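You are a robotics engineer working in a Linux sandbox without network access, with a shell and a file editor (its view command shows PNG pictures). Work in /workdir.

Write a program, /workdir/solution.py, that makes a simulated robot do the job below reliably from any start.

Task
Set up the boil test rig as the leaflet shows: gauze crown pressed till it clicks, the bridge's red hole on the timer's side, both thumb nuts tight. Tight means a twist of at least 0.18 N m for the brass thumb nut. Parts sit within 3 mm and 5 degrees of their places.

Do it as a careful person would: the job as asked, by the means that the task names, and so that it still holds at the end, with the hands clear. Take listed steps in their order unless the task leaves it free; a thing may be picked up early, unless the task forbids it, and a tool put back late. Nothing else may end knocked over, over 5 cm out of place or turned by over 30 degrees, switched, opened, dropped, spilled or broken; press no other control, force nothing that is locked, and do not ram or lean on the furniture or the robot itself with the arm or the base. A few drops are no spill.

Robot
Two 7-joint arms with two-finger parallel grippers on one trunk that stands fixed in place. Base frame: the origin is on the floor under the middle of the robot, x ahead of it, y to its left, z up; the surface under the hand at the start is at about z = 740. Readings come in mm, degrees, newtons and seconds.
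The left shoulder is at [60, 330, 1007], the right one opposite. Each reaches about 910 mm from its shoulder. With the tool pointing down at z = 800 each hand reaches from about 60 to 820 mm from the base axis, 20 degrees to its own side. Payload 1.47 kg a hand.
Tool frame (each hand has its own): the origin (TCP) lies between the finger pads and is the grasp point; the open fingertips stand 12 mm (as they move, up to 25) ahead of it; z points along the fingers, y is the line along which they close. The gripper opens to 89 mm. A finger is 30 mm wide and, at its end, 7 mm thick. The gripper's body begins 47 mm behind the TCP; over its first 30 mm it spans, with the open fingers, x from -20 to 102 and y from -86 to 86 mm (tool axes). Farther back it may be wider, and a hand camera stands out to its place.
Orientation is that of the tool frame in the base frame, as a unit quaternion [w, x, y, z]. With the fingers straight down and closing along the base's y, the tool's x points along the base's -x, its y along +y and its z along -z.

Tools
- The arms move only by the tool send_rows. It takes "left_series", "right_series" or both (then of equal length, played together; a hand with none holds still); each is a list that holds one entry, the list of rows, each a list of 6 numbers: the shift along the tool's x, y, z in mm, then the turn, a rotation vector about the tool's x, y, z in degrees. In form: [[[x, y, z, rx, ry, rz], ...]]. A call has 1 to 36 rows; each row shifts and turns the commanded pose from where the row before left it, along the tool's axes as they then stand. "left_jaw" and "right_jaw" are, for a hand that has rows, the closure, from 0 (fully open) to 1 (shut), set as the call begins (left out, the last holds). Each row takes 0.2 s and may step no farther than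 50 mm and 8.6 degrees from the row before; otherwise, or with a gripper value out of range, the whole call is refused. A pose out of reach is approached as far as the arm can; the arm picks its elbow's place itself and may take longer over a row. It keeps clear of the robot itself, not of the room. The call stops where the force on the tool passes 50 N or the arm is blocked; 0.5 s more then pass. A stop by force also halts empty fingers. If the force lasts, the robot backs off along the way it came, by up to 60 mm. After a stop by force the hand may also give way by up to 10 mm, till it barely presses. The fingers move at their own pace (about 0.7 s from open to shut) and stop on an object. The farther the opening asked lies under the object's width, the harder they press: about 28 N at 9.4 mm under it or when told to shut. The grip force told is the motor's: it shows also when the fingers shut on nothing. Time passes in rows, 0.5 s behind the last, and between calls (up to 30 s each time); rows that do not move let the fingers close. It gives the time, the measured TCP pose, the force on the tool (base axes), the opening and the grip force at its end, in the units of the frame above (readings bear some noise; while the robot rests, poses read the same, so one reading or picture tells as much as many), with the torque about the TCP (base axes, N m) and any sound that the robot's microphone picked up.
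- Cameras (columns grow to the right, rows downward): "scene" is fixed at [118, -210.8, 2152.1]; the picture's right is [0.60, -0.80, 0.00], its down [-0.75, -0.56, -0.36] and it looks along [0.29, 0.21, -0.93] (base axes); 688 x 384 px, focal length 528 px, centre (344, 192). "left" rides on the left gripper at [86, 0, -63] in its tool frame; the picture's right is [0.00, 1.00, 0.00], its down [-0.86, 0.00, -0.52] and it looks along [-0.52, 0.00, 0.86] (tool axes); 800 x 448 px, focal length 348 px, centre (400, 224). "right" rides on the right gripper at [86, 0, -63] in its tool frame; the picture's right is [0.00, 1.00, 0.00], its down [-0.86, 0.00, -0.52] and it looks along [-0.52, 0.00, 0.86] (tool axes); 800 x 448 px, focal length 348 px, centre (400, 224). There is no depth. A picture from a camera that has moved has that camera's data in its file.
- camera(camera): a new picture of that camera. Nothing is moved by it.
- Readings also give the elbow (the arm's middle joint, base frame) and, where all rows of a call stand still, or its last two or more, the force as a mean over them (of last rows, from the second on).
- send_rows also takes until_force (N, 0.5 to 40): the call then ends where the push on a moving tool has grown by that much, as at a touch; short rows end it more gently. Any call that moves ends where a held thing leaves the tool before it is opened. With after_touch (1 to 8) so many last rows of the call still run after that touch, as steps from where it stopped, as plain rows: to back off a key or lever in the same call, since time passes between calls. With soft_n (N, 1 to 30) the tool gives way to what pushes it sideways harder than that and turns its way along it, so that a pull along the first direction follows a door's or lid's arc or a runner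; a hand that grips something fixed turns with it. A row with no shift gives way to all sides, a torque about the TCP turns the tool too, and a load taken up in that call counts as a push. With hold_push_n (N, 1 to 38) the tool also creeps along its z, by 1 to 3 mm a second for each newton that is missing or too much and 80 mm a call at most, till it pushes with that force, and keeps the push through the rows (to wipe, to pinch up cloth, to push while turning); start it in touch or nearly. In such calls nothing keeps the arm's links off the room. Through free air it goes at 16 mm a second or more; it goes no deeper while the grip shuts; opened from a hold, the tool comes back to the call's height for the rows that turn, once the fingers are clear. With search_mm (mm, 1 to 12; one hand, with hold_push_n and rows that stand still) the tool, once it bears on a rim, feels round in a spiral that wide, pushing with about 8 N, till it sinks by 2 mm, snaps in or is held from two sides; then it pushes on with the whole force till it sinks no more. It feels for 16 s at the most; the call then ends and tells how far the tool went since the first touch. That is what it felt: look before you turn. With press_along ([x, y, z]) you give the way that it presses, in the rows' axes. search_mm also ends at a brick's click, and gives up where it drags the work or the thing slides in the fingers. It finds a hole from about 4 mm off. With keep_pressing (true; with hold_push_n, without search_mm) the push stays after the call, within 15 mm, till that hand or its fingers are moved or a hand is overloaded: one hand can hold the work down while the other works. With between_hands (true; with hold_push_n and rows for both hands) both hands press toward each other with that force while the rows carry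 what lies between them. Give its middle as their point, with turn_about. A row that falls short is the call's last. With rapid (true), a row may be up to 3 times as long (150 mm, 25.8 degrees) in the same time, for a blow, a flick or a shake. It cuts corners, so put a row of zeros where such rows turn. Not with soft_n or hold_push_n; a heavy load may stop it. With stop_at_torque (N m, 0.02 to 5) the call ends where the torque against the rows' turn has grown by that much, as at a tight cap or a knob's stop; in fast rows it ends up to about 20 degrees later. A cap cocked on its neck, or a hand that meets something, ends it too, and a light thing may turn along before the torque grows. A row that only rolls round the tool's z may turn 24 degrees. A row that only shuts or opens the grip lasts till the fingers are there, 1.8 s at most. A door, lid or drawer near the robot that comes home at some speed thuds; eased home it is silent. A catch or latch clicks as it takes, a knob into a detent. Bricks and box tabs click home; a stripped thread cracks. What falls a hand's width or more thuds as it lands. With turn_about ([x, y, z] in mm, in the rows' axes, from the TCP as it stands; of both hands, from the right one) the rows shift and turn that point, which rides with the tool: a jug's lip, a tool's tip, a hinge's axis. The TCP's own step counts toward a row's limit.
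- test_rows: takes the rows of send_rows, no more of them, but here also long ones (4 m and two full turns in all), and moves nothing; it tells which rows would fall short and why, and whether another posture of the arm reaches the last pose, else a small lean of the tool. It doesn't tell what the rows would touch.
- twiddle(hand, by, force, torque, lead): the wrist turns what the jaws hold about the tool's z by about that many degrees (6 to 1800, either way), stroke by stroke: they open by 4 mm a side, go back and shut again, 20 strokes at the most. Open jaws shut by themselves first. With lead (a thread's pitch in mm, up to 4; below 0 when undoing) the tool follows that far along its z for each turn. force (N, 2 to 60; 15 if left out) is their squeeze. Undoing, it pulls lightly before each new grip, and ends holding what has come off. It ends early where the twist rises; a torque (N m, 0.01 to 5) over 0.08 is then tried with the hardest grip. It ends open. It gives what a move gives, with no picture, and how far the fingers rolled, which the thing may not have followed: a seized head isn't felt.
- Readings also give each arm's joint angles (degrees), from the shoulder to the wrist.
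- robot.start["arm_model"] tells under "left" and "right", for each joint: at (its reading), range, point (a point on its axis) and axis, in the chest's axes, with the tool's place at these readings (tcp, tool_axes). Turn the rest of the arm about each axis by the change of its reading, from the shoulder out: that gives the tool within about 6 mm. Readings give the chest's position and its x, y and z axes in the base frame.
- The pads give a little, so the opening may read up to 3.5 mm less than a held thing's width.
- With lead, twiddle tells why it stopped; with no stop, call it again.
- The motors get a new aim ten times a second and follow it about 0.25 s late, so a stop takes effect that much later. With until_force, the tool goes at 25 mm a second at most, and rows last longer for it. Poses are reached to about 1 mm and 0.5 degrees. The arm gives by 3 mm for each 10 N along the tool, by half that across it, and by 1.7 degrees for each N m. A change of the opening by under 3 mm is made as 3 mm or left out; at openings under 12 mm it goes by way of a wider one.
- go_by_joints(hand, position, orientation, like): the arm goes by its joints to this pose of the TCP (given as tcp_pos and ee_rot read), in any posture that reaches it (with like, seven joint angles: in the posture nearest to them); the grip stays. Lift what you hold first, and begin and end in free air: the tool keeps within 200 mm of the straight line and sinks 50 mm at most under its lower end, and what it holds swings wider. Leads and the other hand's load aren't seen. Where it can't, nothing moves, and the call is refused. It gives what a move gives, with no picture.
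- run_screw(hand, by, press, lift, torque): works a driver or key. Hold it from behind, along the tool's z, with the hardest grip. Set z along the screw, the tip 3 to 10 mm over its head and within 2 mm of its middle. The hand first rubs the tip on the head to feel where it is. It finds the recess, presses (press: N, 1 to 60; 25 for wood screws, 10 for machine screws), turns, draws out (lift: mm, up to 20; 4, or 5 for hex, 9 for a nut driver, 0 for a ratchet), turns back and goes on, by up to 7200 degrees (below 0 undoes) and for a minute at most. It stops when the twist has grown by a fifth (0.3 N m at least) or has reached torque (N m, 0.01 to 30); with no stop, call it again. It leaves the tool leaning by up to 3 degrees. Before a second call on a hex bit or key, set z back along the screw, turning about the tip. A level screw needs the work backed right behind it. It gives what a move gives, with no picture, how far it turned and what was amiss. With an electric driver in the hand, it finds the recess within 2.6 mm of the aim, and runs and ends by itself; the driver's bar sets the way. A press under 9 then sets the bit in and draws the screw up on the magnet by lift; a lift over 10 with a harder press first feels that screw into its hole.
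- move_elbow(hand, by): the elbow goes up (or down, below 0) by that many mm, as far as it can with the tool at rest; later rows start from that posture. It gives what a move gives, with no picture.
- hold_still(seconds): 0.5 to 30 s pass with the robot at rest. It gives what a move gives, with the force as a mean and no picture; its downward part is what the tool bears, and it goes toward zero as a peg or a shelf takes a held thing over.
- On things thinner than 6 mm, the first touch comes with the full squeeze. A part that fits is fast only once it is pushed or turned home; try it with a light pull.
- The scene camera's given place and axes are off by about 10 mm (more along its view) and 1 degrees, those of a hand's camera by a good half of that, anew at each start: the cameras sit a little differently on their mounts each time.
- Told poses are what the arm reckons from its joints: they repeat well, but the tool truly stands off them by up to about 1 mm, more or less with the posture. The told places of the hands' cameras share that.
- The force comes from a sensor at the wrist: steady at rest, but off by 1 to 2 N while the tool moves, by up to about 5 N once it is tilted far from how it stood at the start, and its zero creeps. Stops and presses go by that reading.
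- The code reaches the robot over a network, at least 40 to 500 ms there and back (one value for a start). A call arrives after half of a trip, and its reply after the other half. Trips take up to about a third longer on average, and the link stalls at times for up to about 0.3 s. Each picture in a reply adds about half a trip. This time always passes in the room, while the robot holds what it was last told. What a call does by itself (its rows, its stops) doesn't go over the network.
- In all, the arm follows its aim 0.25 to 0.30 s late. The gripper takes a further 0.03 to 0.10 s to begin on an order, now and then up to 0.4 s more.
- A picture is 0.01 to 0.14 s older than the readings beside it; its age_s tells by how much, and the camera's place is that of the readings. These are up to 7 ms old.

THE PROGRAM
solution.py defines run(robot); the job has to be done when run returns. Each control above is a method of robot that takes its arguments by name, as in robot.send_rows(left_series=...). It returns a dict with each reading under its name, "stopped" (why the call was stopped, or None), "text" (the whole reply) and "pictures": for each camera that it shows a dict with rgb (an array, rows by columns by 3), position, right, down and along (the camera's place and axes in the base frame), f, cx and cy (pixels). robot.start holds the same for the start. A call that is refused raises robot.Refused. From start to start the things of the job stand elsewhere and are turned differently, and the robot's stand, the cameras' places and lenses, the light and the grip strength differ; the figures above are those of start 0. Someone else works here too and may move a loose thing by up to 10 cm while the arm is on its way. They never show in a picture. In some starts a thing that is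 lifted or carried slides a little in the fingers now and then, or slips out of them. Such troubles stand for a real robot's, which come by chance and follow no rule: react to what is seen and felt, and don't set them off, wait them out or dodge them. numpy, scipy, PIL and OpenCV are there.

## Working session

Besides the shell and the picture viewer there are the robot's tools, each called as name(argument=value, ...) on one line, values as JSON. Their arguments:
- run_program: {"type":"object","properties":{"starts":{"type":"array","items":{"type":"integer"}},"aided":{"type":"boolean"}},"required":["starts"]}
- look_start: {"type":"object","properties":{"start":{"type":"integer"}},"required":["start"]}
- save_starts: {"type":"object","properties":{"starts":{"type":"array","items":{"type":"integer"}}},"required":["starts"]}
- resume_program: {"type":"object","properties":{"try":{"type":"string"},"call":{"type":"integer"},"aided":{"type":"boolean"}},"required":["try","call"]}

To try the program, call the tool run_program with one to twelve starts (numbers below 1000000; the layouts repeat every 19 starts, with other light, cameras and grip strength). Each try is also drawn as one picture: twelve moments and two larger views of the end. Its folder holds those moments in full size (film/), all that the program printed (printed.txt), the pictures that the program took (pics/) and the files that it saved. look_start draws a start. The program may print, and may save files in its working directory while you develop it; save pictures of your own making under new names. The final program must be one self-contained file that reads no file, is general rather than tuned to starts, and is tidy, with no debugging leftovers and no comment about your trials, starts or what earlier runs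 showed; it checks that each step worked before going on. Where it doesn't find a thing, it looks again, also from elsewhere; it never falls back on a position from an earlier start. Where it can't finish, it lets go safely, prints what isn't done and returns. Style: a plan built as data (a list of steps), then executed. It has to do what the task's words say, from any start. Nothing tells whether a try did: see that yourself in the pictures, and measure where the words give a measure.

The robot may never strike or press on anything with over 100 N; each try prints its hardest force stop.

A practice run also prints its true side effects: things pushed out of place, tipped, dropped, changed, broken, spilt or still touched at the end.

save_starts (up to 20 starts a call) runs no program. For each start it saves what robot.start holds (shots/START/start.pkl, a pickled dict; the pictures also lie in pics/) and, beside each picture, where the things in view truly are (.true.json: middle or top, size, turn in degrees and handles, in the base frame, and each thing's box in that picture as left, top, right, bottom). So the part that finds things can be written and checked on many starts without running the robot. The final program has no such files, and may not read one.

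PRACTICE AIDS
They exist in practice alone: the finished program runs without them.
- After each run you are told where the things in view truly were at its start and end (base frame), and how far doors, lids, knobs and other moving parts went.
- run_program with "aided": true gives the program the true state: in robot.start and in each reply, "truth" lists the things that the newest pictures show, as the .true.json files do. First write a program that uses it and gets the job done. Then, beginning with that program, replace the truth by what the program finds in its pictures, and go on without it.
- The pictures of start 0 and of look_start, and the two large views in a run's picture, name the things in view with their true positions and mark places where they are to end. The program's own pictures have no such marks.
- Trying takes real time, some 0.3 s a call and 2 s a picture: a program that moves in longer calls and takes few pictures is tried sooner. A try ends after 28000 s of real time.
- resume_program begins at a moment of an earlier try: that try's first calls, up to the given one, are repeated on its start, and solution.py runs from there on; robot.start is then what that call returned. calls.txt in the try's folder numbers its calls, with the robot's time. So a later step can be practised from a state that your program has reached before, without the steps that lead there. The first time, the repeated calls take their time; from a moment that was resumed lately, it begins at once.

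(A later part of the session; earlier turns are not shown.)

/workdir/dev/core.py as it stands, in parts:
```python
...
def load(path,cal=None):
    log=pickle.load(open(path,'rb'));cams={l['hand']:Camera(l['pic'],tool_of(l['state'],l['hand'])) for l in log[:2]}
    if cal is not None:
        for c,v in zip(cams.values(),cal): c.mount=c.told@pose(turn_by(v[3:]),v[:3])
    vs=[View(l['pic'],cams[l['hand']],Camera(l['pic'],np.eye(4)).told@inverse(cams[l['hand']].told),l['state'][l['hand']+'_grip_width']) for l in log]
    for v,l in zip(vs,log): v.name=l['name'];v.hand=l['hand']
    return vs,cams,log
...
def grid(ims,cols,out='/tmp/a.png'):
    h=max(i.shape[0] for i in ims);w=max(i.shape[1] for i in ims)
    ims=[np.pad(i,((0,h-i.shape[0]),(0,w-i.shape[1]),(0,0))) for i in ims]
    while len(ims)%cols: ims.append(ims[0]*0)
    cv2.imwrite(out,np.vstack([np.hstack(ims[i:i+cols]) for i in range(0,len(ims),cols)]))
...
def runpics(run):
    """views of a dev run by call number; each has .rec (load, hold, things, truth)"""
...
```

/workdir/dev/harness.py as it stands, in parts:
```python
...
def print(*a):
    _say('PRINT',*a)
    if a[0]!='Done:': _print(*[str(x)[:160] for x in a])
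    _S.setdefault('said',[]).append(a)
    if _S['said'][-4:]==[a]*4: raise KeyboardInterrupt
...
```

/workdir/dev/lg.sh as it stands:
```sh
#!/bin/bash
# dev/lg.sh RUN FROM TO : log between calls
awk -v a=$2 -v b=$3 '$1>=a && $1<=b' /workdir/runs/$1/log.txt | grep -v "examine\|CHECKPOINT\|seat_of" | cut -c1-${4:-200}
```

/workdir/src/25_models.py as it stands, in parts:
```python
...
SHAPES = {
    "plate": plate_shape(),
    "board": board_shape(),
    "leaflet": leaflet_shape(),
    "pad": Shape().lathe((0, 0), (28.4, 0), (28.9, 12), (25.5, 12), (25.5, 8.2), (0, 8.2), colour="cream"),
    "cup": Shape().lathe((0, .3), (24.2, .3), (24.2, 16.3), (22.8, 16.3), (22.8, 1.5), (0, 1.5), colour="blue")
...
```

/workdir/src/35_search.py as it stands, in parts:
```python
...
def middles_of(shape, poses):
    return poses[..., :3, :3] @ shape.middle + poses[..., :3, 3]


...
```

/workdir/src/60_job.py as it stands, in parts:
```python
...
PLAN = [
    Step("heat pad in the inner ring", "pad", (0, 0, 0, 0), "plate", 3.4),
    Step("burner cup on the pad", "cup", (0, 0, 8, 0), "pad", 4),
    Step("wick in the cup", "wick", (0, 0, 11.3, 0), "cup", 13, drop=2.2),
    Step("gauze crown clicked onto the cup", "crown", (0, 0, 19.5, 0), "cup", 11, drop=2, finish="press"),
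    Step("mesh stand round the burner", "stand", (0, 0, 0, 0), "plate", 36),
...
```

```bash
cd /workdir; cat src/25_models.py; cat dev/moves.py; cat dev/core.py | head -60
```

```text
SOCKET_Y, RED_Y, FRAME_AT = 95.0, -47.0, (-53.0, -90.0)
SOCKETS, HOLDERS = ((0, SOCKET_Y), (0, -SOCKET_Y)), ((-85, -255), (-85, -325))    # the posts' square wells
BOARD_Z, BENCH_Z, BOARD = -10.0, -22.0, np.array([(-230.0, -380.0), (90.0, 380.0)])

# Colours against the board's wood, as logarithms of red / green, blue / green and brightness: middle, spread.
PAINTS = {
    "blue": ((-.55, .9, -.6), (.3, .3, 1.2)), "red": ((.8, .25, -.5), (.3, .2, 1.2)),
    "brown": ((.28, -.05, -.8), (.11, .22, .7)), "brass": ((.09, -.5, -.3), (.14, .25, 1.2)),
    "yellow": ((.02, -.9, -.2), (.18, .4, 1.2)), "cream": ((-.11, .16, .25), (.05, .07, .5)),
    "steel": ((-.18, .32, .3), (.06, .09, .7)), "black": ((-.1, .2, -1.3), (.15, .2, .45)),
}


def plate_shape():
    """The base plate. Its frame is the rig's: z = 0 on its face, the timer's side towards -y."""
    s = Shape(gap=3, backdrop=True).frame(-74.6, -119.6, 74.6, 119.6, 0)
    s.block((-74.6, -119.6, -10), (74.6, 119.6, 0), "steel", edges=False)
    for r0, r1, h in ((30, 33.45, 3.35), (55.05, 57.05, 6.15), (62.25, 64.65, 6.15)):
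        s.lathe((r1, 0), (r1, h), (r0, h), (r0, 0))
    for y in (SOCKET_Y, -SOCKET_Y):
        s.block((-11.1, y - 11.1, 0), (11.1, y + 11.1, 25.7), edges=False).frame(-7.2, y - 7.2, 7.2, y + 7.2, 25.8)
        s.cage((-11.1, y - 11.1, 0), (11.1, y + 11.1, 28))
    return s.well(FRAME_AT, (31.7, 45.7), 2.65, 0, 4.85)


def board_shape():
    """What is fixed to the board: the strips round the plate, the thermometers' rack and the posts' holders."""
    s = Shape(gap=3, backdrop=True).well((0, 0), (152, 242), 8, BOARD_Z, -2)
    s.block((-30, -355, BOARD_Z), (75, -325, 40))
    for at in HOLDERS:
        s.well(at, (17, 17), 5.7, BOARD_Z, 10)
    rim = Shape().frame(*BOARD.ravel(), BOARD_Z).edges[:, :3]
    return s.cover(rim, "").cover(rim + (BENCH_Z - BOARD_Z) * Z, "")


def leaflet_shape():
    """The card that leans behind the board; upright, with the printed side towards -x."""
    return Shape(gap=6).block((0, -210, 0), (2, 210, 297), "steel")


def stand_shape():
    s = Shape(gap=4.14)
    for z in np.linspace(.4, 62.5, 6):
        s.ring(35.55, z, thick=1.1)
    for foot in 35.55 * spin(Z, np.arange(10, 360, 20)) @ X:
        s.line(foot, foot + 62.5 * Z, thick=1.1)
    for x in (-16, 16):
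        s.edge(spaced((x, -32, 56.2), (x, 32, 56.2), 1.5), Y, thick=2)
    return s


def pot_shape():
    s = Shape().lathe((0, 0), (33.5, 0), (31.4, 51, 0), (31.6, 58.4), (28.8, 58.4), (28.8, 51, 0), (31, 3, 0))
    s.lathe((31, 3, 0), (0, 3), colour="steel")
    s.front = X
    return s.line((32, 0, 47.6), (46.5, 0, 43.2), (47.8, 0, 29.4), (33, 0, 18.1), thick=3.9)


def screen_shape():
    s = Shape(gap=3, span=86.1).lathe((59.6, 0), (59.6, 84, 0)).ring(59.6, 84, thick=1.2)
    for out in spin(Z, [-s.span, s.span]) @ X:
        s.line(59.6 * out, 59.6 * out + 84 * Z, thick=1.0)
    for R in spin(Z, spaced(-s.span, s.span, 14.3)):
        hole = R @ spin(X, np.arange(0, 360, 45))
        s.edge(R @ (59.6, 0, 16) + hole @ (3.2 * Y), hole @ Z, thick=-1)
    return s


def post_shape():
    return Shape().block((-6.8, -6.8, 0), (6.8, 6.8, 140), "black").lathe((4, 140, 0), (4, 157), (0, 157))


def bridge_shape():
    s = Shape().block((-14.9, -110, 0), (14.9, 110, 9.8))
    for y in (SOCKET_Y, -SOCKET_Y):
        s.ring(4.75, 9.8, (0, y))
    for y, colour in ((0, "blue"), (RED_Y, "red")):
        s.ring(11.7, 9.8, (0, y)).ring(2.4, 9.8, (0, y)).spot(4, 10, 9.8, colour, (0, y))
    return s


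def thermometer_shape(length, colour):
    hub, back, face = length - 17.8, length - 11.9, length + .15
    s = Shape().lathe((0, back), (16.2, back), (16.85, back + .9, 0), (16.85, length - .9, 0), (16.1, length), colour=colour)
    s.lathe((16.1, length, 0), (14.2, face), (0, face), colour="steel").lathe((0, hub), (5.9, hub), (5.9, back, 0))
    return s.line((0, 0, 3), (0, 0, hub), thick=3.7).lathe((0, 0), (1.85, 4, 0))


def timer_shape():
    s = Shape().block((-14.5, -21.5, .7), (14.5, 21.5, 17.5), "yellow").frame(-2.6, -17, 11.5, 17, 18)
    return s.ring(3.3, 18, (-9, 9.65)).ring(3.3, 18, (-9, -9.65))


SHAPES = {
    "plate": plate_shape(),
    "board": board_shape(),
    "leaflet": leaflet_shape(),
    "pad": Shape().lathe((0, 0), (28.4, 0), (28.9, 12), (25.5, 12), (25.5, 8.2), (0, 8.2), colour="cream"),
    "cup": Shape().lathe((0, .3), (24.2, .3), (24.2, 16.3), (22.8, 16.3), (22.8, 1.5), (0, 1.5), colour="blue")
                  .ring(25.2, 10.5, thick=2),
    "wick": Shape().lathe((0, 0), (20, 0, 0), (21.5, 1.5), (21.5, 20.5), (20, 22, 0), (0, 22), colour="black"),
    "crown": Shape().lathe((26.3, .4), (26.3, 16, 0)).lathe((26.3, 16), (15, 16), colour="brown")
                    .lathe((15, 16, 0), (0, 16)),
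    "stand": stand_shape(),
    "pot": pot_shape(),
    "lid": Shape().lathe((0, 0), (28, 0), (28, 6, 0), (31.7, 6, 0), (31.7, 8), (7.8, 8, 0), colour="steel")
                  .lathe((7.8, 8), (8.5, 24.2), (5.5, 24.2), (4, 0, 0)),
    "screen": screen_shape(),
    "post": post_shape(),
    "bridge": bridge_shape(),
    "nut": Shape().lathe((4.5, 0, 0), (8, 0), (8, 5.9, 0), (15, 5.9), (14.6, 15), (4.5, 15), (4.5, 0, 0), colour="brass"),
    "blue": thermometer_shape(94, "blue"),
    "red": thermometer_shape(116, "red"),
    "timer": timer_shape(),
}


# How each thing can rest, as tilts about its y, and the turn about its z after which it looks the same (0: any).
RESTS = {
    "plate": ((0,), 360), "leaflet": ((30,), 360), "pad": ((0, 180), 0), "cup": ((0, 180, 90), 0),
    "wick": ((0, 90), 0), "crown": ((0, 180), 0), "stand": ((0, 180, 90), 180), "pot": ((0, 180, 90), 360),
    "lid": ((0, 147), 0), "screen": ((0, 90, -90, 45), 360), "post": ((0, 90), 90), "bridge": ((0, 180), 360),
    "nut": ((0, 180, 90), 0), "blue": ((0, 90, 80, 180), 0), "red": ((0, 90, 82, 180), 0), "timer": ((0, 180, 90), 360),
}


def twins(yaws=(0,), height=0.0):
    """Turns about z and, for a thing of that height, the same turns upside down."""
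    turns = pose(spin(Z, yaws))
    return np.vstack([turns, turns @ swing(spin(X, 180), height / 2 * Z)]) if height else turns


# Turns after which a thing looks nearly the same.
TWINS = {
    "pad": twins(height=12), "cup": twins(height=16.6), "wick": twins(height=22), "crown": twins(height=16.4),
    "stand": twins(range(0, 180, 5), 62.9), "pot": twins(range(0, 360, 6)), "screen": twins(height=84),
    "post": twins(range(0, 90, 6)), "bridge": twins((0, 180), 9.8), "timer": twins((0, 180), 18.2),
}


def ground(points):
    """Height of the bench, the board or the plate under points."""
    xy = points[..., :2]
    height = np.where(((xy > BOARD[0]) & (xy < BOARD[1])).all(-1), BOARD_Z, BENCH_Z)
    return np.where((np.abs(xy) < (75, 120)).all(-1), 0, height)


def finger_reach(width):
    """How far the fingertips stand ahead of the TCP; they swing on links."""
    return np.sqrt(55 ** 2 - (width / 2 - 9) ** 2) - 30


def gripper_boxes(width):
    """The hand as boxes in the tool frame; the first two are the pads."""
    h, t = width / 2, finger_reach(width)
    finger = np.array([((-15.5, h, t - 39), (15.5, h + 7, t)), ((-8, h + 6, t - 40), (8, h + 13, t - 9)),
                       ((-15, h + 1, t - 52), (15, h + 20, t - 37)), ((-15, max(h - 12, 5), -52), (15, h + 29, t - 46)),
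                       ((-8, 0, -90), (8, h + 40, t - 57)), ((-8, 0, -90), (8, min(h + 53, 86), t - 64))])
    other = np.sort(finger * (1, -1, 1), axis=1)
    body = [((-26, -52, -90), (31, 52, -46)), ((-39, -52, -160), (39, 52, -90)), ((-61, -20, -121), (-25, 20, -79)),
            ((68, -17, -98), (108, 17, -57)), ((30, -7, -128), (80, 7, -80)), ((-48, -48, -290), (48, 48, -150))]
    return np.vstack([np.stack([finger, other], 1).reshape(-1, 2, 3), body])


"""dev/moves.py RUN : changes of true poses of things that are not in the hand"""
import sys,pickle,glob,numpy as np
N={'cream heat pad':'pad','blue burner cup':'cup','black felt wick':'wick','tall mesh pot stand':'stand','tapered test pot':'pot','vented test pot lid':'lid','half windscreen':'screen','square post':'post','thermometer bridge':'bridge','blue dial thermometer':'blue','red dial thermometer':'red','yellow timer':'timer','gauze crown':'crown','brass thumb nut':'nut'}
for run in sys.argv[1:]:
    recs=pickle.load(open(f'/workdir/runs/{run}/pics.pkl','rb'));known={};held={};rig=recs[-1]['rig'][:3,3];print(run);out=0
    for r in recs:
        if r['load']: held[r['load']]=r['n']
        for t in r['truth'] or []:
            n=N.get(t['name'])
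            if not n or n==r['load']: continue
            c=np.array(t['centre'])-rig;L=known.setdefault(n,[]);s=(c,t['yaw'],t['tilt'],r['n'])
            k=min(range(len(L)),key=lambda i:np.linalg.norm(L[i][0]-c),default=None)
            if k is None or (n in('screen','post','nut') and np.linalg.norm(L[k][0]-c)>40): L.append(s);continue
            o=L[k];d=np.linalg.norm(o[0]-c);dy=(t['yaw']-o[1]+180)%360-180
            if (d>2.3 or abs(dy)>3 or abs(t['tilt']-o[2])>2) and held.get(n,-1)<o[3] and (out:=out+1)<9: print('  ',n,'calls %d-%d'%(o[3],r['n']),o[0].round(),'->',c.round(),'yaw %+.0f tilt %d>%d'%(dy,o[2],t['tilt']))
            L[k]=s
import glob,pickle,time,sys,os,json
for _f in sorted(glob.glob('/workdir/src/*.py')): exec(compile(open(_f).read(),_f,'exec'))
np.set_printoptions(precision=2,suppress=True,linewidth=170)
def tool_of(state,h):
    q=state[h+'_ee_rot'];return pose(Rotation.from_quat([*q[1:],q[0]]).as_matrix(),state[h+'_tcp_pos'])
def load(path,cal=None):
    log=pickle.load(open(path,'rb'));cams={l['hand']:Camera(l['pic'],tool_of(l['state'],l['hand'])) for l in log[:2]}
    if cal is not None:
        for c,v in zip(cams.values(),cal): c.mount=c.told@pose(turn_by(v[3:]),v[:3])
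    vs=[View(l['pic'],cams[l['hand']],Camera(l['pic'],np.eye(4)).told@inverse(cams[l['hand']].told),l['state'][l['hand']+'_grip_width']) for l in log]
    for v,l in zip(vs,log): v.name=l['name'];v.hand=l['hand']
    return vs,cams,log
def vec(T): return np.r_[T[:3,3],turn_of(T[:3,:3])]
def overlay(view,things,box=None,sc=3,scene=(),pad=12,size=None,label=''):
    P=[]
    for shape,T in things:
        e=view.edges(shape,T,scene)
        if len(e):
            _,_,st,off=view.match(e,T,1.5);P.append(np.c_[view.project(carry(T,e[:,:3]))[0],st*np.exp(-(off/.9)**2)])
    P=np.vstack(P) if P else np.zeros((0,3))
    if box is None:
        uv=np.vstack([view.project(carry(T,s.skin))[0] for s,T in things]);c=(uv.min(0)+uv.max(0))/2;h=np.ptp(uv,axis=0).max()/2+pad
        box=(*(c-h),*(c+h))
        if size: sc=size/(2*h)
    w,h=int(round((box[2]-box[0])*sc)),int(round((box[3]-box[1])*sc))
    im=cv2.warpAffine(view.rgb[:,:,::-1].copy(),np.array([[sc,0,-box[0]*sc],[0,sc,-box[1]*sc]],float),(w,h),flags=cv2.INTER_CUBIC)
    im=(255*(im/255.)**.75).astype('u1')
    for u,v,g in P: cv2.circle(im,(int(16*(u-box[0])*sc),int(16*(v-box[1])*sc)),12,(0,255,0) if g>.4 else (0,0,255),-1,cv2.LINE_AA,4)
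    cv2.putText(im,label,(2,11),0,.4,(0,255,255),1)
    return im
def grid(ims,cols,out='/tmp/a.png'):
    h=max(i.shape[0] for i in ims);w=max(i.shape[1] for i in ims)
    ims=[np.pad(i,((0,h-i.shape[0]),(0,w-i.shape[1]),(0,0))) for i in ims]
    while len(ims)%cols: ims.append(ims[0]*0)
    cv2.imwrite(out,np.vstack([np.hstack(ims[i:i+cols]) for i in range(0,len(ims),cols)]))
NAMES={'cream heat pad':'pad','blue burner cup':'cup','black felt wick':'wick','tall mesh pot stand':'stand','tapered test pot':'pot','vented test pot lid':'lid','half windscreen':'screen','square post':'post','thermometer bridge':'bridge','blue dial thermometer':'blue','red dial thermometer':'red','yellow timer':'timer','gauze crown':'crown','brass thumb nut':'nut'}
def truths(log):
    out={}
    for l in log:
        for t in l['truth'] or []: out[(NAMES.get(t['name'],t['name']),tuple(t['centre']))]=t
    return [(k[0],t) for k,t in sorted(out.items())]
def ortho(view,T,ra,rb,sc,step=10,gamma=.7,lines=True):
    """picture on the xy plane of T; columns = x, rows = y"""
    A,B=np.meshgrid(np.arange(ra[0],ra[1],1/sc),np.arange(rb[0],rb[1],1/sc))
    uv=view.project(carry(T,np.stack([A,B,0*A],-1)))[0].astype('f4')
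    im=cv2.remap(np.ascontiguousarray(view.rgb[:,:,::-1]),uv,None,cv2.INTER_CUBIC)
    im=(255*(im/255.)**gamma).astype('u1')
    if not lines: return im
    ov=im.copy()
    for t in range(-(-ra[0]//step)*step,ra[1],step): cv2.line(ov,(int((t-ra[0])*sc),0),(int((t-ra[0])*sc),9999),(0,255,0),1)
    for t in range(-(-rb[0]//step)*step,rb[1],step): cv2.line(ov,(0,int((t-rb[0])*sc)),(9999,int((t-rb[0])*sc)),(0,255,0),1)
    im=cv2.addWeighted(im,.8,ov,.2,0);g2=step*(1 if step*sc>34 else 2)
    for t in range(-(-ra[0]//g2)*g2,ra[1],g2): cv2.putText(im,str(t),(int((t-ra[0])*sc)+1,10),0,.35,(0,255,255),1)
    for t in range(-(-rb[0]//g2)*g2,rb[1],g2): cv2.putText(im,str(t),(0,int((t-rb[0])*sc)-1),0,.35,(0,255,255),1)
    return im
def refine_dims(builder,p,groups,reaches=(2,1.5,1.5,1.2,1.2),sigma=1.,slack=(5,5)):
    """groups: list of [T, views, scene]; joint fit of dims and poses"""
    keys=list(p);x=np.array([p[k] for k in keys],float);x0=x.copy();n=len(x)
    for reach in reaches:
        sh=builder(**dict(zip(keys,x)));alt=[]
```

```bash
cd /workdir; cat > dev/fin.py <<'E'
"""dev/fin.py RUN... : last true offsets of each part from nominal, rig frame"""
import sys,pickle,numpy as np
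N={'cream heat pad':'pad','blue burner cup':'cup','black felt wick':'wick','tall mesh pot stand':'stand','tapered test pot':'pot','vented test pot lid':'lid','half windscreen':'screen','square post':'post','thermometer bridge':'bridge','blue dial thermometer':'blue','red dial thermometer':'red','yellow timer':'timer','gauze crown':'crown','brass thumb nut':'nut'}
names=sys.argv[1].split(',')
for run in sys.argv[2:]:
    recs=pickle.load(open(f'/workdir/runs/{run}/pics.pkl','rb'));last={};plate=None
    for r in recs:
        for t in r['truth'] or []:
            if 'plate' in t['name']: plate=t
            n=N.get(t['name'])
            if n and n!=r['load']: last[n+('' if n not in('screen','post','nut') else '+' if t['centre'][n!='screen']>plate['centre'][n!='screen'] else '-')]=t
    c=np.array(plate['centre']);c[2]=762
    print(run,'|'.join('%s %s %.0f t%.0f'%(n,(np.array(t['centre'])-c).round(1).tolist(),t['yaw'],t['tilt']) for n,t in last.items() if n.strip('+-') in names))
E
python3 dev/fin.py stand,pot,lid 025_start1 025_start17 025_start11 025_start7 026_start22 026_start28 026_start31 026_start32 026_start33 026_start34 026_start37 2>&1 | head -20
python3 - <<'E'
import pickle,numpy as np
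recs=pickle.load(open('/workdir/runs/026_start35/pics.pkl','rb'))
for r in recs:
    if 220<r['n']<340 and not 262<r['n']<325:
        print(r['n'],[(t['name'][-3:],t['centre'],t['yaw'],t['tilt']) for t in r['truth'] if t['name'] in('tapered test pot','vented test pot lid','tall mesh pot stand')])
E
```

```text
Traceback (most recent call last):
  File "/workdir/dev/fin.py", line 11, in <module>
    if n and n!=r['load']: last[n+('' if n not in('screen','post','nut') else '+' if t['centre'][n!='screen']>plate['centre'][n!='screen'] else '-')]=t
                                                                                                              ~~~~~^^^^^^^^^^
TypeError: 'NoneType' object is not subscriptable
221 [('and', [565.0, -50.0, 794.0], -90.0, 0), ('pot', [575.0, -50.0, 878.0], -91.0, 1), ('lid', [358.0, -417.0, 764.0], 0.0, 0)]
226 [('and', [565.0, -50.0, 794.0], -90.0, 0), ('pot', [573.0, -50.0, 847.0], -90.0, 0), ('lid', [358.0, -417.0, 764.0], 0.0, 0)]
228 [('and', [565.0, -50.0, 794.0], -90.0, 0), ('pot', [573.0, -50.0, 847.0], -90.0, 0), ('lid', [358.0, -417.0, 764.0], 0.0, 0)]
230 [('and', [565.0, -50.0, 794.0], -90.0, 0), ('pot', [573.0, -50.0, 847.0], -90.0, 0), ('lid', [358.0, -417.0, 764.0], 0.0, 0)]
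232 [('and', [565.0, -50.0, 794.0], -90.0, 0), ('pot', [573.0, -50.0, 847.0], -90.0, 0), ('lid', [358.0, -417.0, 764.0], 0.0, 0)]
234 [('and', [565.0, -50.0, 794.0], -90.0, 0), ('pot', [573.0, -50.0, 847.0], -90.0, 0), ('lid', [358.0, -417.0, 764.0], 0.0, 0)]
238 [('and', [565.0, -50.0, 794.0], -90.0, 0), ('pot', [573.0, -50.0, 847.0], -90.0, 0), ('lid', [358.0, -417.0, 764.0], 0.0, 0)]
241 [('and', [565.0, -50.0, 794.0], -90.0, 0), ('pot', [573.0, -50.0, 847.0], -90.0, 0), ('lid', [358.0, -417.0, 764.0], 0.0, 0)]
243 [('and', [565.0, -50.0, 794.0], -90.0, 0), ('pot', [573.0, -50.0, 847.0], -90.0, 0), ('lid', [359.0, -417.0, 794.0], 0.0, 0)]
245 [('and', [565.0, -50.0, 794.0], -90.0, 0), ('pot', [573.0, -50.0, 847.0], -90.0, 0), ('lid', [567.0, -50.0, 911.0], -21.0, 0)]
250 [('and', [565.0, -50.0, 794.0], -90.0, 0), ('pot', [573.0, -51.0, 847.0], -89.0, 0), ('lid', [566.0, -52.0, 882.0], -22.0, 0)]
252 [('and', [565.0, -50.0, 794.0], -90.0, 0), ('pot', [573.0, -51.0, 847.0], -89.0, 0), ('lid', [566.0, -52.0, 882.0], -22.0, 0)]
256 [('and', [565.0, -50.0, 794.0], -90.0, 0), ('pot', [573.0, -51.0, 847.0], -89.0, 0), ('lid', [566.0, -52.0, 882.0], -22.0, 0)]
258 [('and', [565.0, -50.0, 794.0], -90.0, 0), ('pot', [573.0, -51.0, 847.0], -89.0, 0), ('lid', [566.0, -52.0, 882.0], -22.0, 0)]
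260 [('and', [565.0, -50.0, 794.0], -90.0, 0), ('pot', [573.0, -51.0, 847.0], -89.0, 0), ('lid', [566.0, -52.0, 882.0], -22.0, 0)]
262 [('and', [565.0, -50.0, 794.0], -90.0, 0), ('pot', [573.0, -51.0, 847.0], -89.0, 0), ('lid', [566.0, -52.0, 882.0], -22.0, 0)]
327 [('and', [565.0, -50.0, 794.0], -90.0, 0), ('pot', [573.0, -51.0, 847.0], -89.0, 0), ('lid', [566.0, -52.0, 882.0], -22.0, 0)]
330 [('and', [565.0, -50.0, 793.0], -90.0, 0), ('pot', [574.0, -51.0, 847.0], -89.0, 0), ('lid', [566.0, -53.0, 882.0], -22.0, 0)]
332 [('and', [565.0, -51.0, 793.0], -89.0, 0), ('pot', [583.0, -74.0, 865.0], -96.0, 40), ('lid', [567.0, -52.0, 912.0], -22.0, 0)]
334 [('and', [565.0, -51.0, 794.0], -89.0, 0), ('pot', [518.0, -124.0, 802.0], -4.0, 93), ('lid', [565.0, -49.0, 912.0], -52.0, 1)]
339 [('and', [565.0, -51.0, 794.0], -89.0, 0), ('pot', [464.0, -107.0, 798.0], -12.0, 86), ('lid', [567.0, -51.0, 830.0], -61.0, 0)]
```

```bash
cd /workdir; cat > dev/chk2.py <<'E'
import re,sys,glob
exec(open('/workdir/dev/core.py').read())
rows={}
for f in sum([glob.glob(f'/workdir/runs/{p}*/log.txt') for p in sys.argv[1:]],[]):
    step=None;low=None
    for l in open(f):
        m=re.search(r"CHECKPOINT (\d+)",l)
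        if m: step=int(m[1])
        m=re.search(r'< lower (\S+)',l)
        if m: low=float(m[1])
        m=re.search(r'< check <(\w+) \[([^\]]*)\] t(\d+)> off (\S+) (\S+) err\[([^\]]*)\]',l)
        if m:
            s=PLAN[step];nom=middles_of(SHAPES[s.part],s.pose)
            rows.setdefault(step,[]).append(np.r_[np.array(m[2].split(),float)-nom,float(m[4]),float(m[5]),np.array(m[6].split(),float),low])
for k,r in sorted(rows.items()):
    r=np.array(r);ok=r[:,3]<6;r=r[ok];true=r[:,:2]-r[:,5:7]
    print('%-7s n%d'%(PLAN[k].part,len(r)),'meas mean',r[:,:3].mean(0).round(1),'sd',r[:,:3].std(0).round(1),'maxoff',r[:,3].max(),'maxang',r[:,4].max(),'true mean',true.mean(0).round(1),'max',np.linalg.norm(true,axis=1).max().round(1),'low %.1f sd %.1f'%(r[:,-1].mean(),r[:,-1].std()))
E
OMP_NUM_THREADS=1 python3 dev/chk2.py 025 026 024 | head -30; grep -h -A0 "check <timer\|check <wick\|check <pot" runs/026_start22/log.txt runs/026_start32/log.txt | cut -c1-200
```

```text
pad     n16 meas mean [-0.   0.1 -0.5] sd [0.3 0.5 0.4] maxoff 1.8 maxang 0.5 true mean [-0.2  0.4] max 1.4 low 0.3 sd 0.7
cup     n16 meas mean [ 0.1 -0.1 -0.1] sd [0.3 0.7 0.4] maxoff 1.7 maxang 1.7 true mean [-0. -0.] max 1.5 low 0.0 sd 0.8
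wick    n17 meas mean [ 0.3 -0.2 -0.2] sd [0.6 0.6 0.9] maxoff 2.7 maxang 1.2 true mean [ 0.1 -0.1] max 1.7 low 2.1 sd 1.2
crown   n16 meas mean [-0.1 -0.1  0. ] sd [0.5 0.6 0.3] maxoff 1.4 maxang 0.9 true mean [-0.1  0.1] max 1.8 low 1.1 sd 0.4
stand   n16 meas mean [0.1 0.1 0.1] sd [0.5 0.3 0.3] maxoff 1.0 maxang 0.4 true mean [0.  0.2] max 1.7 low 0.0 sd 0.4
pot     n16 meas mean [ 0.3 -0.  -0.9] sd [0.6 0.7 0.3] maxoff 1.9 maxang 2.2 true mean [0.7 0.2] max 2.1 low -0.9 sd 0.2
lid     n17 meas mean [ 0.2 -0.1 -0.9] sd [0.7 1.  0.4] maxoff 3.0 maxang 0.7 true mean [ 0.1 -0.1] max 2.7 low -1.6 sd 0.7
screen  n14 meas mean [ 0.2 -0.1 -0.1] sd [0.4 0.4 0.4] maxoff 1.1 maxang 0.6 true mean [0.3 0.2] max 1.7 low 0.2 sd 0.3
screen  n14 meas mean [ 0.2 -0.1  0. ] sd [0.4 0.3 0.3] maxoff 1.2 maxang 0.9 true mean [-0.6  0.1] max 1.8 low 0.1 sd 0.6
post    n14 meas mean [-0.1 -0.  -0.2] sd [0.4 0.4 0.2] maxoff 1.5 maxang 3.0 true mean [-0.2 -0. ] max 1.2 low -0.0 sd 0.9
post    n14 meas mean [-0.1 -0.2 -0.2] sd [0.4 0.2 0.2] maxoff 1.1 maxang 2.2 true mean [-0.3 -0. ] max 1.1 low -0.2 sd 0.6
bridge  n14 meas mean [ 0.4 -0.  -0. ] sd [0.6 0.6 0.3] maxoff 1.8 maxang 1.6 true mean [0.2 0.2] max 1.7 low 0.3 sd 0.3
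nut     n14 meas mean [ 0.  -0.1 -0.3] sd [0.2 0.2 0.2] maxoff 0.8 maxang 0.5 true mean [-43.9   7.2] max 265.0 low 6.8 sd 0.5
nut     n14 meas mean [ 0.2  0.1 -0.5] sd [0.3 0.5 0.2] maxoff 1.1 maxang 0.6 true mean [-0.  68.1] max 190.6 low 6.9 sd 0.6
blue    n13 meas mean [0.4 0.1 0.1] sd [0.5 0.5 0.3] maxoff 1.3 maxang 0.5 true mean [0.4 0.3] max 2.3 low 2.0 sd 4.3
red     n13 meas mean [ 0.8 -0.  -0.1] sd [0.6 0.8 0.3] maxoff 2.2 maxang 0.5 true mean [0.7 0. ] max 2.0 low 1.1 sd 3.5
timer   n13 meas mean [ 0.3 -0.1  0.1] sd [0.5 0.5 0.4] maxoff 1.6 maxang 2.6 true mean [-0.1  0.2] max 1.8 low 0.9 sd 1.2
 142 < check <wick [-0.4 -0.1 21.5] t0> off 0.9 0.4 err[0.1 -1.7 0.2] t0/0 0.25/175 0.25 0.26 0.26 0.26 0.42 0.46
--
 227 < check <pot [1.1 0.4 81.8] t0> off 1.4 0.1 err[-0.5 -1.2 1. ] t0/0 0.49/527 0.49 0.49 0.48 0.48 0.48 0.48
--
 576 < check <timer [-64.9 -89.4 12.3] t18> off 15.2 18.3 err[0.5 0.1 -0.1] t18/17 0.39/210 0.39 0.40 0.36 0.40 0.40 0.40
--
 601 < check <timer [-52.7 -90.3 9.2] t0> off 0.4 0.1 err[-0.3 -0.9 0.8] t0/0 0.61/329 0.44 0.53 0.53 0.52 0.48 0.52
--
 230 < check <wick [1.5 0.3 24.5] t0> off 2.7 0.3 err[1. 0.1 3.2] t0/0 0.40/124 0.40 0.43 0.43 0.43 0.53 0.43
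--
 243 < check <wick [0.7 0.1 22. ] t0> off 0.8 0.1 err[0.2 -0.1 0.8] t0/0 0.39/176 0.39 0.41 0.41 0.41 0.52 0.65
--
 323 < check <pot [1. -0. 82.] t0> off 1.0 0.3 err[0.3 -0.2 1.3] t0/0 0.48/569 0.47 0.48 0.48 0.49 0.49 0.48
--
 659 < check <timer [-52.4 -90.7 8.5] t0> off 1.1 0.4 err[0.1 -0.9 0.2] t0/0 0.51/352 0.40 0.46 0.46 0.59 0.50 0.59
```

```bash
cd /workdir; n=$(grep "CHECKPOINT 16" runs/026_start22/log.txt | awk '{print $1}'); dev/lg.sh 026_start22 $n 602 220 | head -60; python3 dev/moves.py 026_start22 026_start28 026_start32 026_start33 026_start37 | head -40
```

```text
 550 < check <red [1.1 -48. 154. ] t0> off 1.8 0.2 err[0.6 -0.8 0.5] t0/0 0.44/310 0.46 0.46 0.54 0.53 0.54
 550 PRINT Done: red thermometer in the red hole
 550 > do 'timer in its f' [1789s/2210s]
 556 < locate 3views <timer [-195.1 -48.3 -1.6] t0>err[0.3 -0.8 0.1] t0/0
 556 > take Move(right timer c4.6 w44 p14 lean14/14 seat) [1805s/2225s]
 558 . r go_by_joints p [-185.8 -37.6 239.7] F [1.4 0. -1.3] w 56.7 0.1
 560 support 0.70/182 [-194.9 -48.4 -10.7]
 561 . r until_force=5 p [-192.2 -45.1 21.6] F [1. 0. -1.2] w 56.7 0.1
 562 . r right_jaw=0.62 p [-192.3 -44.8 21.9] F [1.8 0.1 -1.2] w 44.0 24.9
 563 < inspect [-2.9 -0.1 31.2 -0.1 165.4 0.1] err[1.6 0.7 1.4] t1/0 0.43/180 0.49 0.50 0.27 0.32 0.24 0.27
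 564 . r until_force=12 p [-192.4 -44.5 51.9] F [0.8 0.2 -1.6] w 44.0 25.8
 565 < inspect [-2.9 -0.1 31.2 -0.1 165.4 0.1] err[1.5 -0. 1.4] t1/0 0.46/178 0.50 0.49 0.34 0.26 0.25 0.38
 565 > insert Move(right timer c4.6 w44 p14 lean14/14 seat) 'timer in its f' [1823s/2241s]
 567 < inspect [-15.1 -0.2 45.5 -0. 171.6 0.1] err[15.3 -0.2 -6.8] t6/2 0.10/178 0.12 0.13 0.22 0.11 0.26 0.28
 568 . r until_force=3.0 p [-69.3 -90.1 41.4] F [0.6 0.7 -1.8] w 44.0 25.4
 568 < lower -4.15 
 569 . r right_jaw=0.36 p [-69.3 -90.1 41.8] F [0.8 0.6 -1.5] w 56.7 0.1
 576 < check <timer [-64.9 -89.4 12.3] t18> off 15.2 18.3 err[0.5 0.1 -0.1] t18/17 0.39/210 0.39 0.40 0.36 0.40 0.40 0.40
 576 PRINT timer in its frame: the timer does not show in its seat
 583 < locate 3views <timer [-65.2 -89.8 13.2] t17>err[0.2 -0.4 0.8] t17/17
 583 > take Move(left timer c6.6 w44 p32 lean15/32 seat) [1891s/2292s]
 586 support 0.29/157 [-68.2 -89.7 4.4]
 587 . l until_force=5 p [-61. -89.1 38.3] F [-0.5 -0.4 0.1] w 52.1 0.1
 588 . l left_jaw=0.62 p [-61.1 -89.1 38.6] F [-0.7 -0.5 0.6] w 44.0 24.6
 589 < inspect [-2.1 -0.1 34.1 -0.8 148.2 -0.2] err[-0.9 -0.7 1.7] t17/18 0.33/131 0.42 0.44 0.43 0.48 0.41 0.49
 590 . l until_force=12 p [-60.5 -89. 68.5] F [-0.7 -0.5 -0.1] w 44.0 25.0
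 591 < inspect [-2.7 -0.2 34. -1. 147.6 -0.3] err[-0.9 -0.5 1.5] t17/18 0.33/130 0.47 0.48 0.43 0.39 0.37 0.46
 591 > insert Move(left timer c6.6 w44 p32 lean15/32 seat) 'timer in its f' [1915s/2311s]
 593 < inspect [-2.7 -0.2 34. -1. 147.6 -0.3] err[-1.1 -1.1 1.1] t1/1 0.38/127 0.42 0.42 0.40 0.40 0.30 0.33
 594 . l until_force=3.0 p [-56.2 -90. 37.2] F [-1.1 -0.7 0.2] w 44.0 25.2 stopped in row 9 TOUCH
 594 < lower 3.16 
 595 . l left_jaw=0.4 p [-55.7 -89.3 38. ] F [-0.4 -0.2 0.7] w 53.9 0.0
 601 < check <timer [-52.7 -90.3 9.2] t0> off 0.4 0.1 err[-0.3 -0.9 0.8] t0/0 0.61/329 0.44 0.53 0.53 0.52 0.48 0.52
 601 PRINT Done: timer in its frame
026_start22
   blue calls 25-31 [   6. -370.    7.] -> [   7. -367.    7.] yaw +0 tilt 90>90
   nut calls 398-422 [  0.  95. 164.] -> [  1.  96. 157.] yaw +153 tilt 0>0
026_start28
   nut calls 431-455 [ -1.  95. 163.] -> [ -1.  95. 156.] yaw +152 tilt 0>0
026_start32
   nut calls 553-580 [ -0. -96. 163.] -> [ -0. -95. 156.] yaw +158 tilt 0>0
026_start33
   blue calls 25-31 [   1. -314.    6.] -> [   1. -317.    6.] yaw +0 tilt 90>90
   nut calls 407-435 [ -1.  95. 163.] -> [ -1.  95. 156.] yaw +154 tilt 0>0
   nut calls 480-504 [ -1. -95. 163.] -> [  0. -94. 156.] yaw +161 tilt 0>0
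026_start37
   nut calls 417-441 [ -1.  95. 164.] -> [ -1.  95. 157.] yaw +151 tilt 0>0
```

```bash
cd /workdir; sed -n 60,200p dev/core.py | grep -n "^def " ; cat dev/ins.py; OMP_NUM_THREADS=1 python3 - <<'E'
exec(open('/workdir/dev/core.py').read())
P=runpics('026_start22')
ims=[]
for n in (565,567):
    v=P[n];r=v.rec
    ims.append(v.rgb[:,:,::-1].copy())
grid(ims,1)
E
```

```text
24:def rig_of(log):
27:def percal(vs,C,names,height=762,hands=('left','right'),report=False):
40:def rigload(path,cal):
47:def survey(s): return rigload(f'survey/{s}.pkl',f'dev/rig_s{s}.npy')
48:def true_pose(n,t):
52:def best_fit(sh,Ts,views,scene=(),**kw): return max((fit(sh,T,views,scene,**kw) for T in Ts),key=lambda T:support(sh,T,views,scene)[0])
53:def set_wood(vs):
57:def bbox(n): return (SHAPES[n].skin.min(0)+SHAPES[n].skin.max(0))/2
58:def runpics(run):
69:def scene_of(v,*but): return [(SHAPES[n],T) for n,T,l in v.rec['things'] if n not in but]
70:def thing_of(v,name,near=None): return min((T for n,T,l in v.rec['things'] if n==name),key=lambda T:0 if near is None else np.linalg.norm(T[:3,3]-near))
71:def full(v,things,scene=(),sc=1,label=''): return overlay(v,things,(0,0,800,448),sc,scene,label=label)
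import re
exec(open('dev/core.py').read())
np.set_printoptions(precision=1)
for run in sys.argv[2:]:
    P=runpics(run);prev=None;out=[]
    class A:
        gripping=True
        def view(s): return s.v
    a=A();j=Job.__new__(Job)
    for r in P.recs:
        if r['load']==sys.argv[1]:
            fresh=prev!=r['load']
            if fresh: a.hold=r['hold'];out.append('\n %s %d:'%(run,r['n']))
            a.v=P[r['n']];a.tool=r['tool'];j.things=[Thing(n,U) for n,U,l in r['things']]
            if fresh: k=min((i for i,t in enumerate(j.things) if t.name==r['load']),key=lambda i:apart(j.things[i].pose,a.tool@a.hold)[0])
            a.load=j.things[k]
            try: j.inspect(a,fresh)
            except Trouble as e: out.append('TROUBLE')
            T=r['rig']@a.tool;c=carry(T@a.hold,bbox(r['load']));ts=[t for t in r['truth'] if NAMES.get(t['name'])==r['load']]
            if ts:
                t=min(ts,key=lambda t:np.linalg.norm(c-t['centre']))
                out.append('%s t%.1f/%d'%(re.sub(' +',' ',str((c-t['centre'])@T[:3,:3])),angle((T@a.hold)[:3,2],Z),t['tilt']))
        prev=r['load']
    print(*out,end='')
print()
```

View /tmp/a.png

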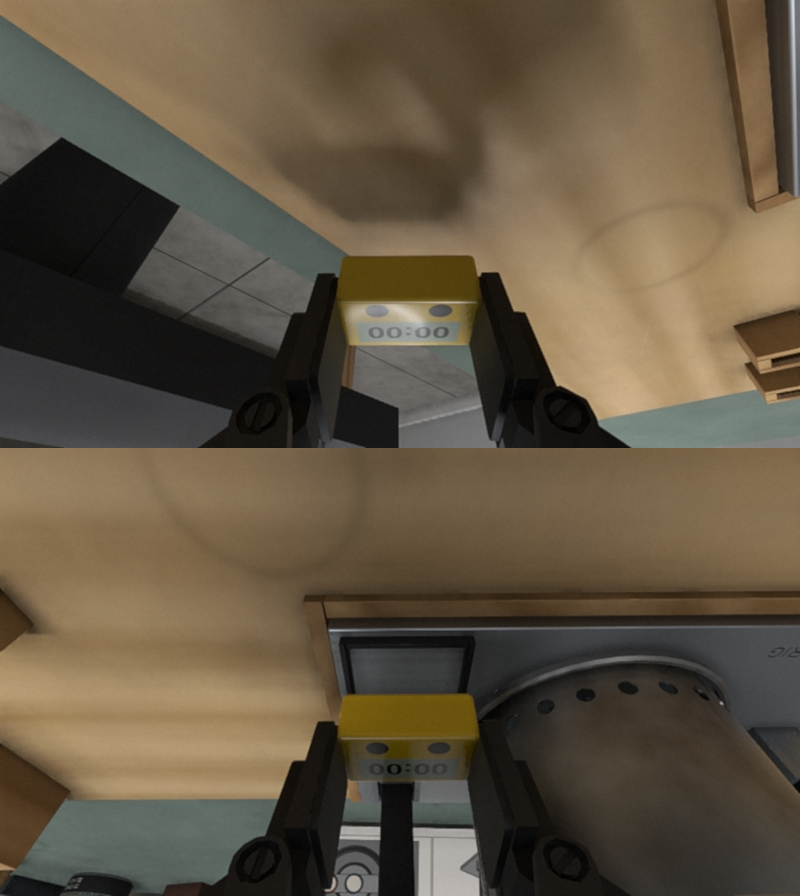

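```bash
cd /workdir; cat src/35_search.py; sed -n '/^def fit/,$p' src/30_vision.py
```

```text
# ---------------------------------------------------------------- searching

# Rounds of a search: sharpness of the cues, how far poses are shaken, trials for each pose, poses kept.
CLIMB = ((0, 8, 12, 150), (0, 6, 12, 90), (1, 5, 20, 60), (1, 4, 20, 40), (2, 3, 30, 20), (2, 2, 30, 12), (2, 1.5, 30, 6))
FAINTNESS = {"stand": .78}    # thin wires show less clearly than edges do


def middles_of(shape, poses):
    return poses[..., :3, :3] @ shape.middle + poses[..., :3, 3]


def settle(shape, poses):
    """Lowers or raises poses till they touch the ground."""
    points = shape.hull @ poses[..., :3, :3].swapaxes(-1, -2) + poses[..., None, :3, 3]
    return shift(np.multiply.outer((ground(points) - points[..., 2]).max(-1), Z)) @ poses


def spots_in(lo, hi, gap=8):
    return np.stack(np.meshgrid(*(spaced(a, b, gap) for a, b in zip(lo, hi))), -1).reshape(-1, len(lo))


def guesses(name, spots, tilts):
    """Poses in which a thing can rest with its middle over the spots, flat or over the board's edge."""
    shape, period = SHAPES[name], RESTS[name][1]
    spots = np.c_[spots, np.zeros(len(spots))]
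    sides = np.c_[BOARD[0] - spots[:, :2], spots[:, :2] - BOARD[1]]
    for tilt in tilts:
        span = period if tilt in (0, 180) else 360
        yaws = spaced(0, span, np.degrees(min(12 / shape.radius, .35))) if span else np.zeros(1)
        flat = spin(Z, yaws) @ spin(Y, tilt)
        cases = [(flat, spots, ground(spots))]
        for side, outward in enumerate((-X, -Y, X, Y)):
            near = spots[(sides.argmax(1) == side) & (np.abs(sides[:, side]) < .7 * shape.radius)]
            cases += [(spin(np.cross(Z, outward), lean) @ flat, near, BENCH_Z) for lean in (12, 26)]
        for R, at, floor in cases:
            low = ((shape.hull - shape.middle) @ R[:, 2].T).min(0)
            middles = at[:, None] + np.multiply.outer(np.reshape(floor, (-1, 1)) - low, Z)
            yield pose(R, middles - R @ shape.middle).reshape(-1, 4, 4)


class Search:
    """Looks for a shape in some views, leaving aside what the things of a scene explain."""

    def __init__(self, name, views, scene=()):
        self.name, self.shape, self.views, self.scene = name, SHAPES[name], views, scene
        self.twins = TWINS.get(name, np.eye(4)[None])
        self.masks = [view.unexplained(scene) for view in views]

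    def rate(self, poses, level, samples=48):
        """How well each of many poses suits the views' cues."""
        total, count = np.zeros((2, 2, len(poses)))
        for view, mask in zip(self.views, self.masks):
            middles, local = view.project(middles_of(self.shape, poses))
            border = view.f * self.shape.radius / np.maximum(local[:, 2:], 1) / 2
            shown = np.flatnonzero(((middles > -border) & (middles < view.size + border)).all(1) & (local[:, 2] > 40))
            for part in np.array_split(shown, len(shown) * samples // 50000 + 1):
                M = (inverse(view.pose) @ poses[part]).astype(np.float32)
                bearing = -np.einsum("nij,ni->nj", M[:, :3, :3], local[part]) @ BEARINGS.T
                rows = self.shape.looks[bearing.argmax(1), :samples].transpose(0, 2, 1)
                p, d = M[:, :3, :3] @ rows[:, :3] + M[:, :3, 3:], M[:, :3, :3] @ rows[:, 3:6]
                x, y = p[:, 0] / np.maximum(p[:, 2], 1), p[:, 1] / np.maximum(p[:, 2], 1)
                way = np.arctan2(d[:, 1] - y * d[:, 2], d[:, 0] - x * d[:, 2]) * (8 / np.pi) + 12.5
                channel = np.where(rows[:, 6] < 0, way.astype(np.int32) % 8, 8 + rows[:, 6].astype(np.int32))
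                u, v = (np.clip(a * (view.f / 2) + (c / 2 + .25), 0, n - 1).astype(np.int32)
                        for a, c, n in zip((x, y), view.centre.tolist(), mask.shape[::-1]))
                pixel = v * mask.shape[1] + u
                usable = mask.ravel()[pixel]
                values = view.cues[level].ravel()[channel * mask.size + pixel]
                for kind, used in enumerate((usable & (channel < 8), usable & (channel >= 8))):
                    total[kind, part] += (values * used).mean(1) / 100
                    count[kind, part] += used.mean(1)
        edges, colour = total[0] / (count[0] + .1 * len(self.views) ** .7), (total[1] + .004) / (count[1] + .02)
        return edges * np.minimum(.15 + 2.5 * colour, .85 + .4 * colour) if any(self.shape.paint) else edges

    def leaders(self, poses, scores, count, gap):
        """The best poses, no two of which are alike, and not all at one place."""
        poses = poses[np.argsort(-scores)[:60 * count]]
        keys = np.c_[middles_of(self.shape, poses), poses[:, :3, 2] * self.shape.radius,
                     poses[:, :3, 0] * self.shape.radius * min(RESTS[self.name][1], 180) / 360]
        tree, free, picks = cKDTree(keys), np.ones(len(keys), bool), []
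        while free.any() and len(picks) < count:
            picks.append(free.argmax())
            free[tree.query_ball_point(keys[picks[-1]], gap)] = False
            elsewhere = np.linalg.norm(keys[:, :3] - keys[picks[-1], :3], axis=1) > self.shape.radius
            if (~elsewhere[picks]).sum() > count / 3 and (free & elsewhere).any():
                free &= elsewhere
        return poses[picks]

    def fittest(self, trials, level, count, gap):
        """Of each row of trial poses the best one, and of these the leaders."""
        scores = self.rate(trials.reshape(-1, 4, 4), level).reshape(trials.shape[:2])
        return self.leaders(trials[np.arange(len(trials)), scores.argmax(1)], scores.max(1), count, gap)

    def climb(self, poses, grounded):
        """Shakes rough poses towards better ones, and keeps the best few."""
        dice = np.random.default_rng(0)
        for level, stray, tries, count in CLIMB:
            middles = middles_of(self.shape, poses)[:, None]
            shake = dice.normal(0, stray, (len(poses), tries, 6)) * dice.random((len(poses), tries, 1))
            shake[:, 0] = 0
            R = turn_by(np.degrees(shake[..., 3:] / self.shape.radius).reshape(-1, 3)).reshape(-1, tries, 3, 3)
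            trials = shift(middles + shake[..., :3]) @ pose(R) @ shift(-middles) @ poses[:, None]
            if grounded and level == 0:
                trials = settle(self.shape, trials)
            poses = self.fittest(trials, level, count, stray + 1)
            if level == 1:
                poses = self.fittest(poses[:, None] @ self.twins, level, count, stray + 1)
        return poses

    def belief(self, T):
        """How well the views bear out a pose, by edges and colours."""
        both = support(self.shape, T, self.views, self.scene)[0] + self.rate(T[None], 2)[0]
        return both / 2 / FAINTNESS.get(self.name, 1)

    def evidence(self, T):
        """How many edge samples speak for a pose beyond chance, and a little more if it is upright."""
        share, count = support(self.shape, T, self.views, self.scene)
        return (share - .2) * (count + 10) * (1 + .08 * T[2, 2] * np.sign(share - .2))

    def choose(self, *poses):
        """Of some poses at one place the one with the most evidence, and the belief in it, unless others explain it."""
        T = max(poses, key=self.evidence)
        return T, min(self.belief(T), self.rate(T[None], 2)[0] + .2)

    def polish(self, T):
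        """Fits a pose closely. A thing on level ground stands exactly flat, and a post in a well stands square."""
        T = fit(self.shape, T, self.views, self.scene, (3, 2, 1.5), (3, 4), 2)
        upright = Z * np.sign(T[2, 2])
        flat = settle(self.shape, swing(turn_onto(T[:3, 2], upright), middles_of(self.shape, T)) @ T)
        middle, play = middles_of(self.shape, flat), 4
        if self.name == "post" and T[2, 2] > 0 and np.linalg.norm(middle[:2] - (*SOCKETS, *HOLDERS), axis=1).min() < 3:
            flat, play = shift(flat[:3, 3]), .01
        if angle(T[:3, 2], upright) < 10 and abs(middle[2] - middles_of(self.shape, T)[2]) < 5:
            flat = fit(self.shape, flat, self.views, self.scene, (3, 2, 1.5), (3, 3, .03, .01, .01, play), 2)
            if self.belief(flat) > self.belief(T) - (.08 if angle(T[:3, 2], upright) < 4 else .02):
                return flat
        return T

    def best(self, batches, grounded=True, gap=10):
        """The best pose that grows out of batches of rough ones, with the belief in it."""
        poses = np.vstack([poses[np.argsort(-self.rate(poses, 0, 12))[:len(poses) // 25 + 200]] for poses in batches])
        poses = self.climb(self.leaders(poses, self.rate(poses, 0), 300, gap), grounded)
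        T = max((fit(self.shape, T, self.views, self.scene, (3, 2, 1.5), (3, 4), 2) for T in poses), key=self.belief)
        halves = [max(half, key=self.evidence) for half in np.array_split(T @ self.twins, 2) if len(half)]
        return self.choose(*map(self.polish, halves))

    def near(self, T, grounded=True):
        """The best pose close to one that is roughly known."""
        middle, dice = middles_of(self.shape, T), np.random.default_rng(1)
        R = turn_by(dice.normal(0, min(15, 500 / self.shape.radius), (3000, 3)))
        poses = shift(middle + dice.normal(0, 5, (3000, 3))) @ pose(R) @ shift(-middle) @ T
        return self.choose(self.best([poses], False, 4)[0], self.polish(T))
def fit(shape, T, views, scene=(), reaches=(5, 3, 2, 1.5), slack=(20, 20), steps=3, pivot=None):
    """Moves a pose till the shape's edges lie on those in the views.

    slack is how far (mm, degrees) the pose may be off at the pivot, for all axes alike or for each of the six.
    A seventh unknown lets the outline swell or shrink a little, as it does with blur.
    """
    first = T
    stiff = 1 / np.r_[np.repeat(slack, 6 // len(slack)), .25] ** 2
    middle = shape.middle if pivot is None else carry(inverse(T), pivot)
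    for reach in reaches:
        lines = [(view, edges, *view.match(edges, T, reach)[:3])
                 for view in views for edges in [view.edges(shape, T, scene)] if len(edges)]
        for _ in range(steps):
            centre = carry(T, middle)
            gone = np.r_[centre - carry(first, middle), turn_of(T[:3, :3] @ first[:3, :3].T), 0]
            H, g = np.diag(stiff), stiff * gone
            for view, edges, found, normal, strength in lines:
                points = carry(T, edges[:, :3])
                outward = np.sign(((found - view.project(carry(T, shape.middle))[0]) * normal).sum(1)) * (edges[:, 6] == 0)
                error, slope, _ = view.misfit(points, found, normal)
                slope = slope @ view.pose[:3, :3].T
                J = np.c_[slope, np.radians(np.cross(points - centre, slope)), outward]
                weight = strength / (1 + (error / (.35 * reach)) ** 2) ** 2
                H, g = H + J.T @ (J * weight[:, None]), g + J.T @ (weight * error)
            step = -np.linalg.solve(H, g)
            T = shift(step[:3]) @ swing(turn_by(step[3:6]), centre) @ T
    return T


def support(shape, T, views, scene=()):
    """The share of the visible edge samples that the views bear out, and their number; those in a heap count once."""
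    good = count = 0
    for view in views:
        edges = view.edges(shape, T, scene)
        if len(edges):
            _, _, strength, offset = view.match(edges, T, 1.5)
            uv, local = view.project(carry(T, edges[:, :3]))
            weight = 1 / cKDTree(uv).query_ball_point(uv, .45 * shape.gap * view.f / local[:, 2], return_length=True)
            good, count = good + weight @ (strength * np.exp(-(offset / .9) ** 2)), count + weight.sum()
    return good / (count + 10), count


def calibrate(views, sightings, height=None):
    """Finds a camera's mount, and the plate's pose, from where the plate appeared in each view."""
    camera, points = views[0].camera, SHAPES["plate"].edges[::25, :3]
    pixels = [view.project(carry(T, points))[0] for view, T in zip(views, sightings)]
    shown = [((uv > 0) & (uv < view.size)).all(1) for view, uv in zip(views, pixels)]

    def adopt(x):
        camera.mount = camera.told @ pose(turn_by(x[3:6]), x[:3])
        return pose(spin(Z, x[9]), (x[6], x[7], x[8] if height is None else height))

    def errors(x):
        world = carry(adopt(x), points)
        misses = [(view.project(world)[0] - uv)[mask].ravel() / 4 for view, uv, mask in zip(views, pixels, shown)]
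        return np.concatenate(misses + [x[:3] / 6, x[3:6] / .4])

    first = np.r_[np.zeros(6), sightings[0][:3, 3], turn_of(sightings[0][:3, :3])[2]]
    return adopt(least_squares(errors, first).x)
```

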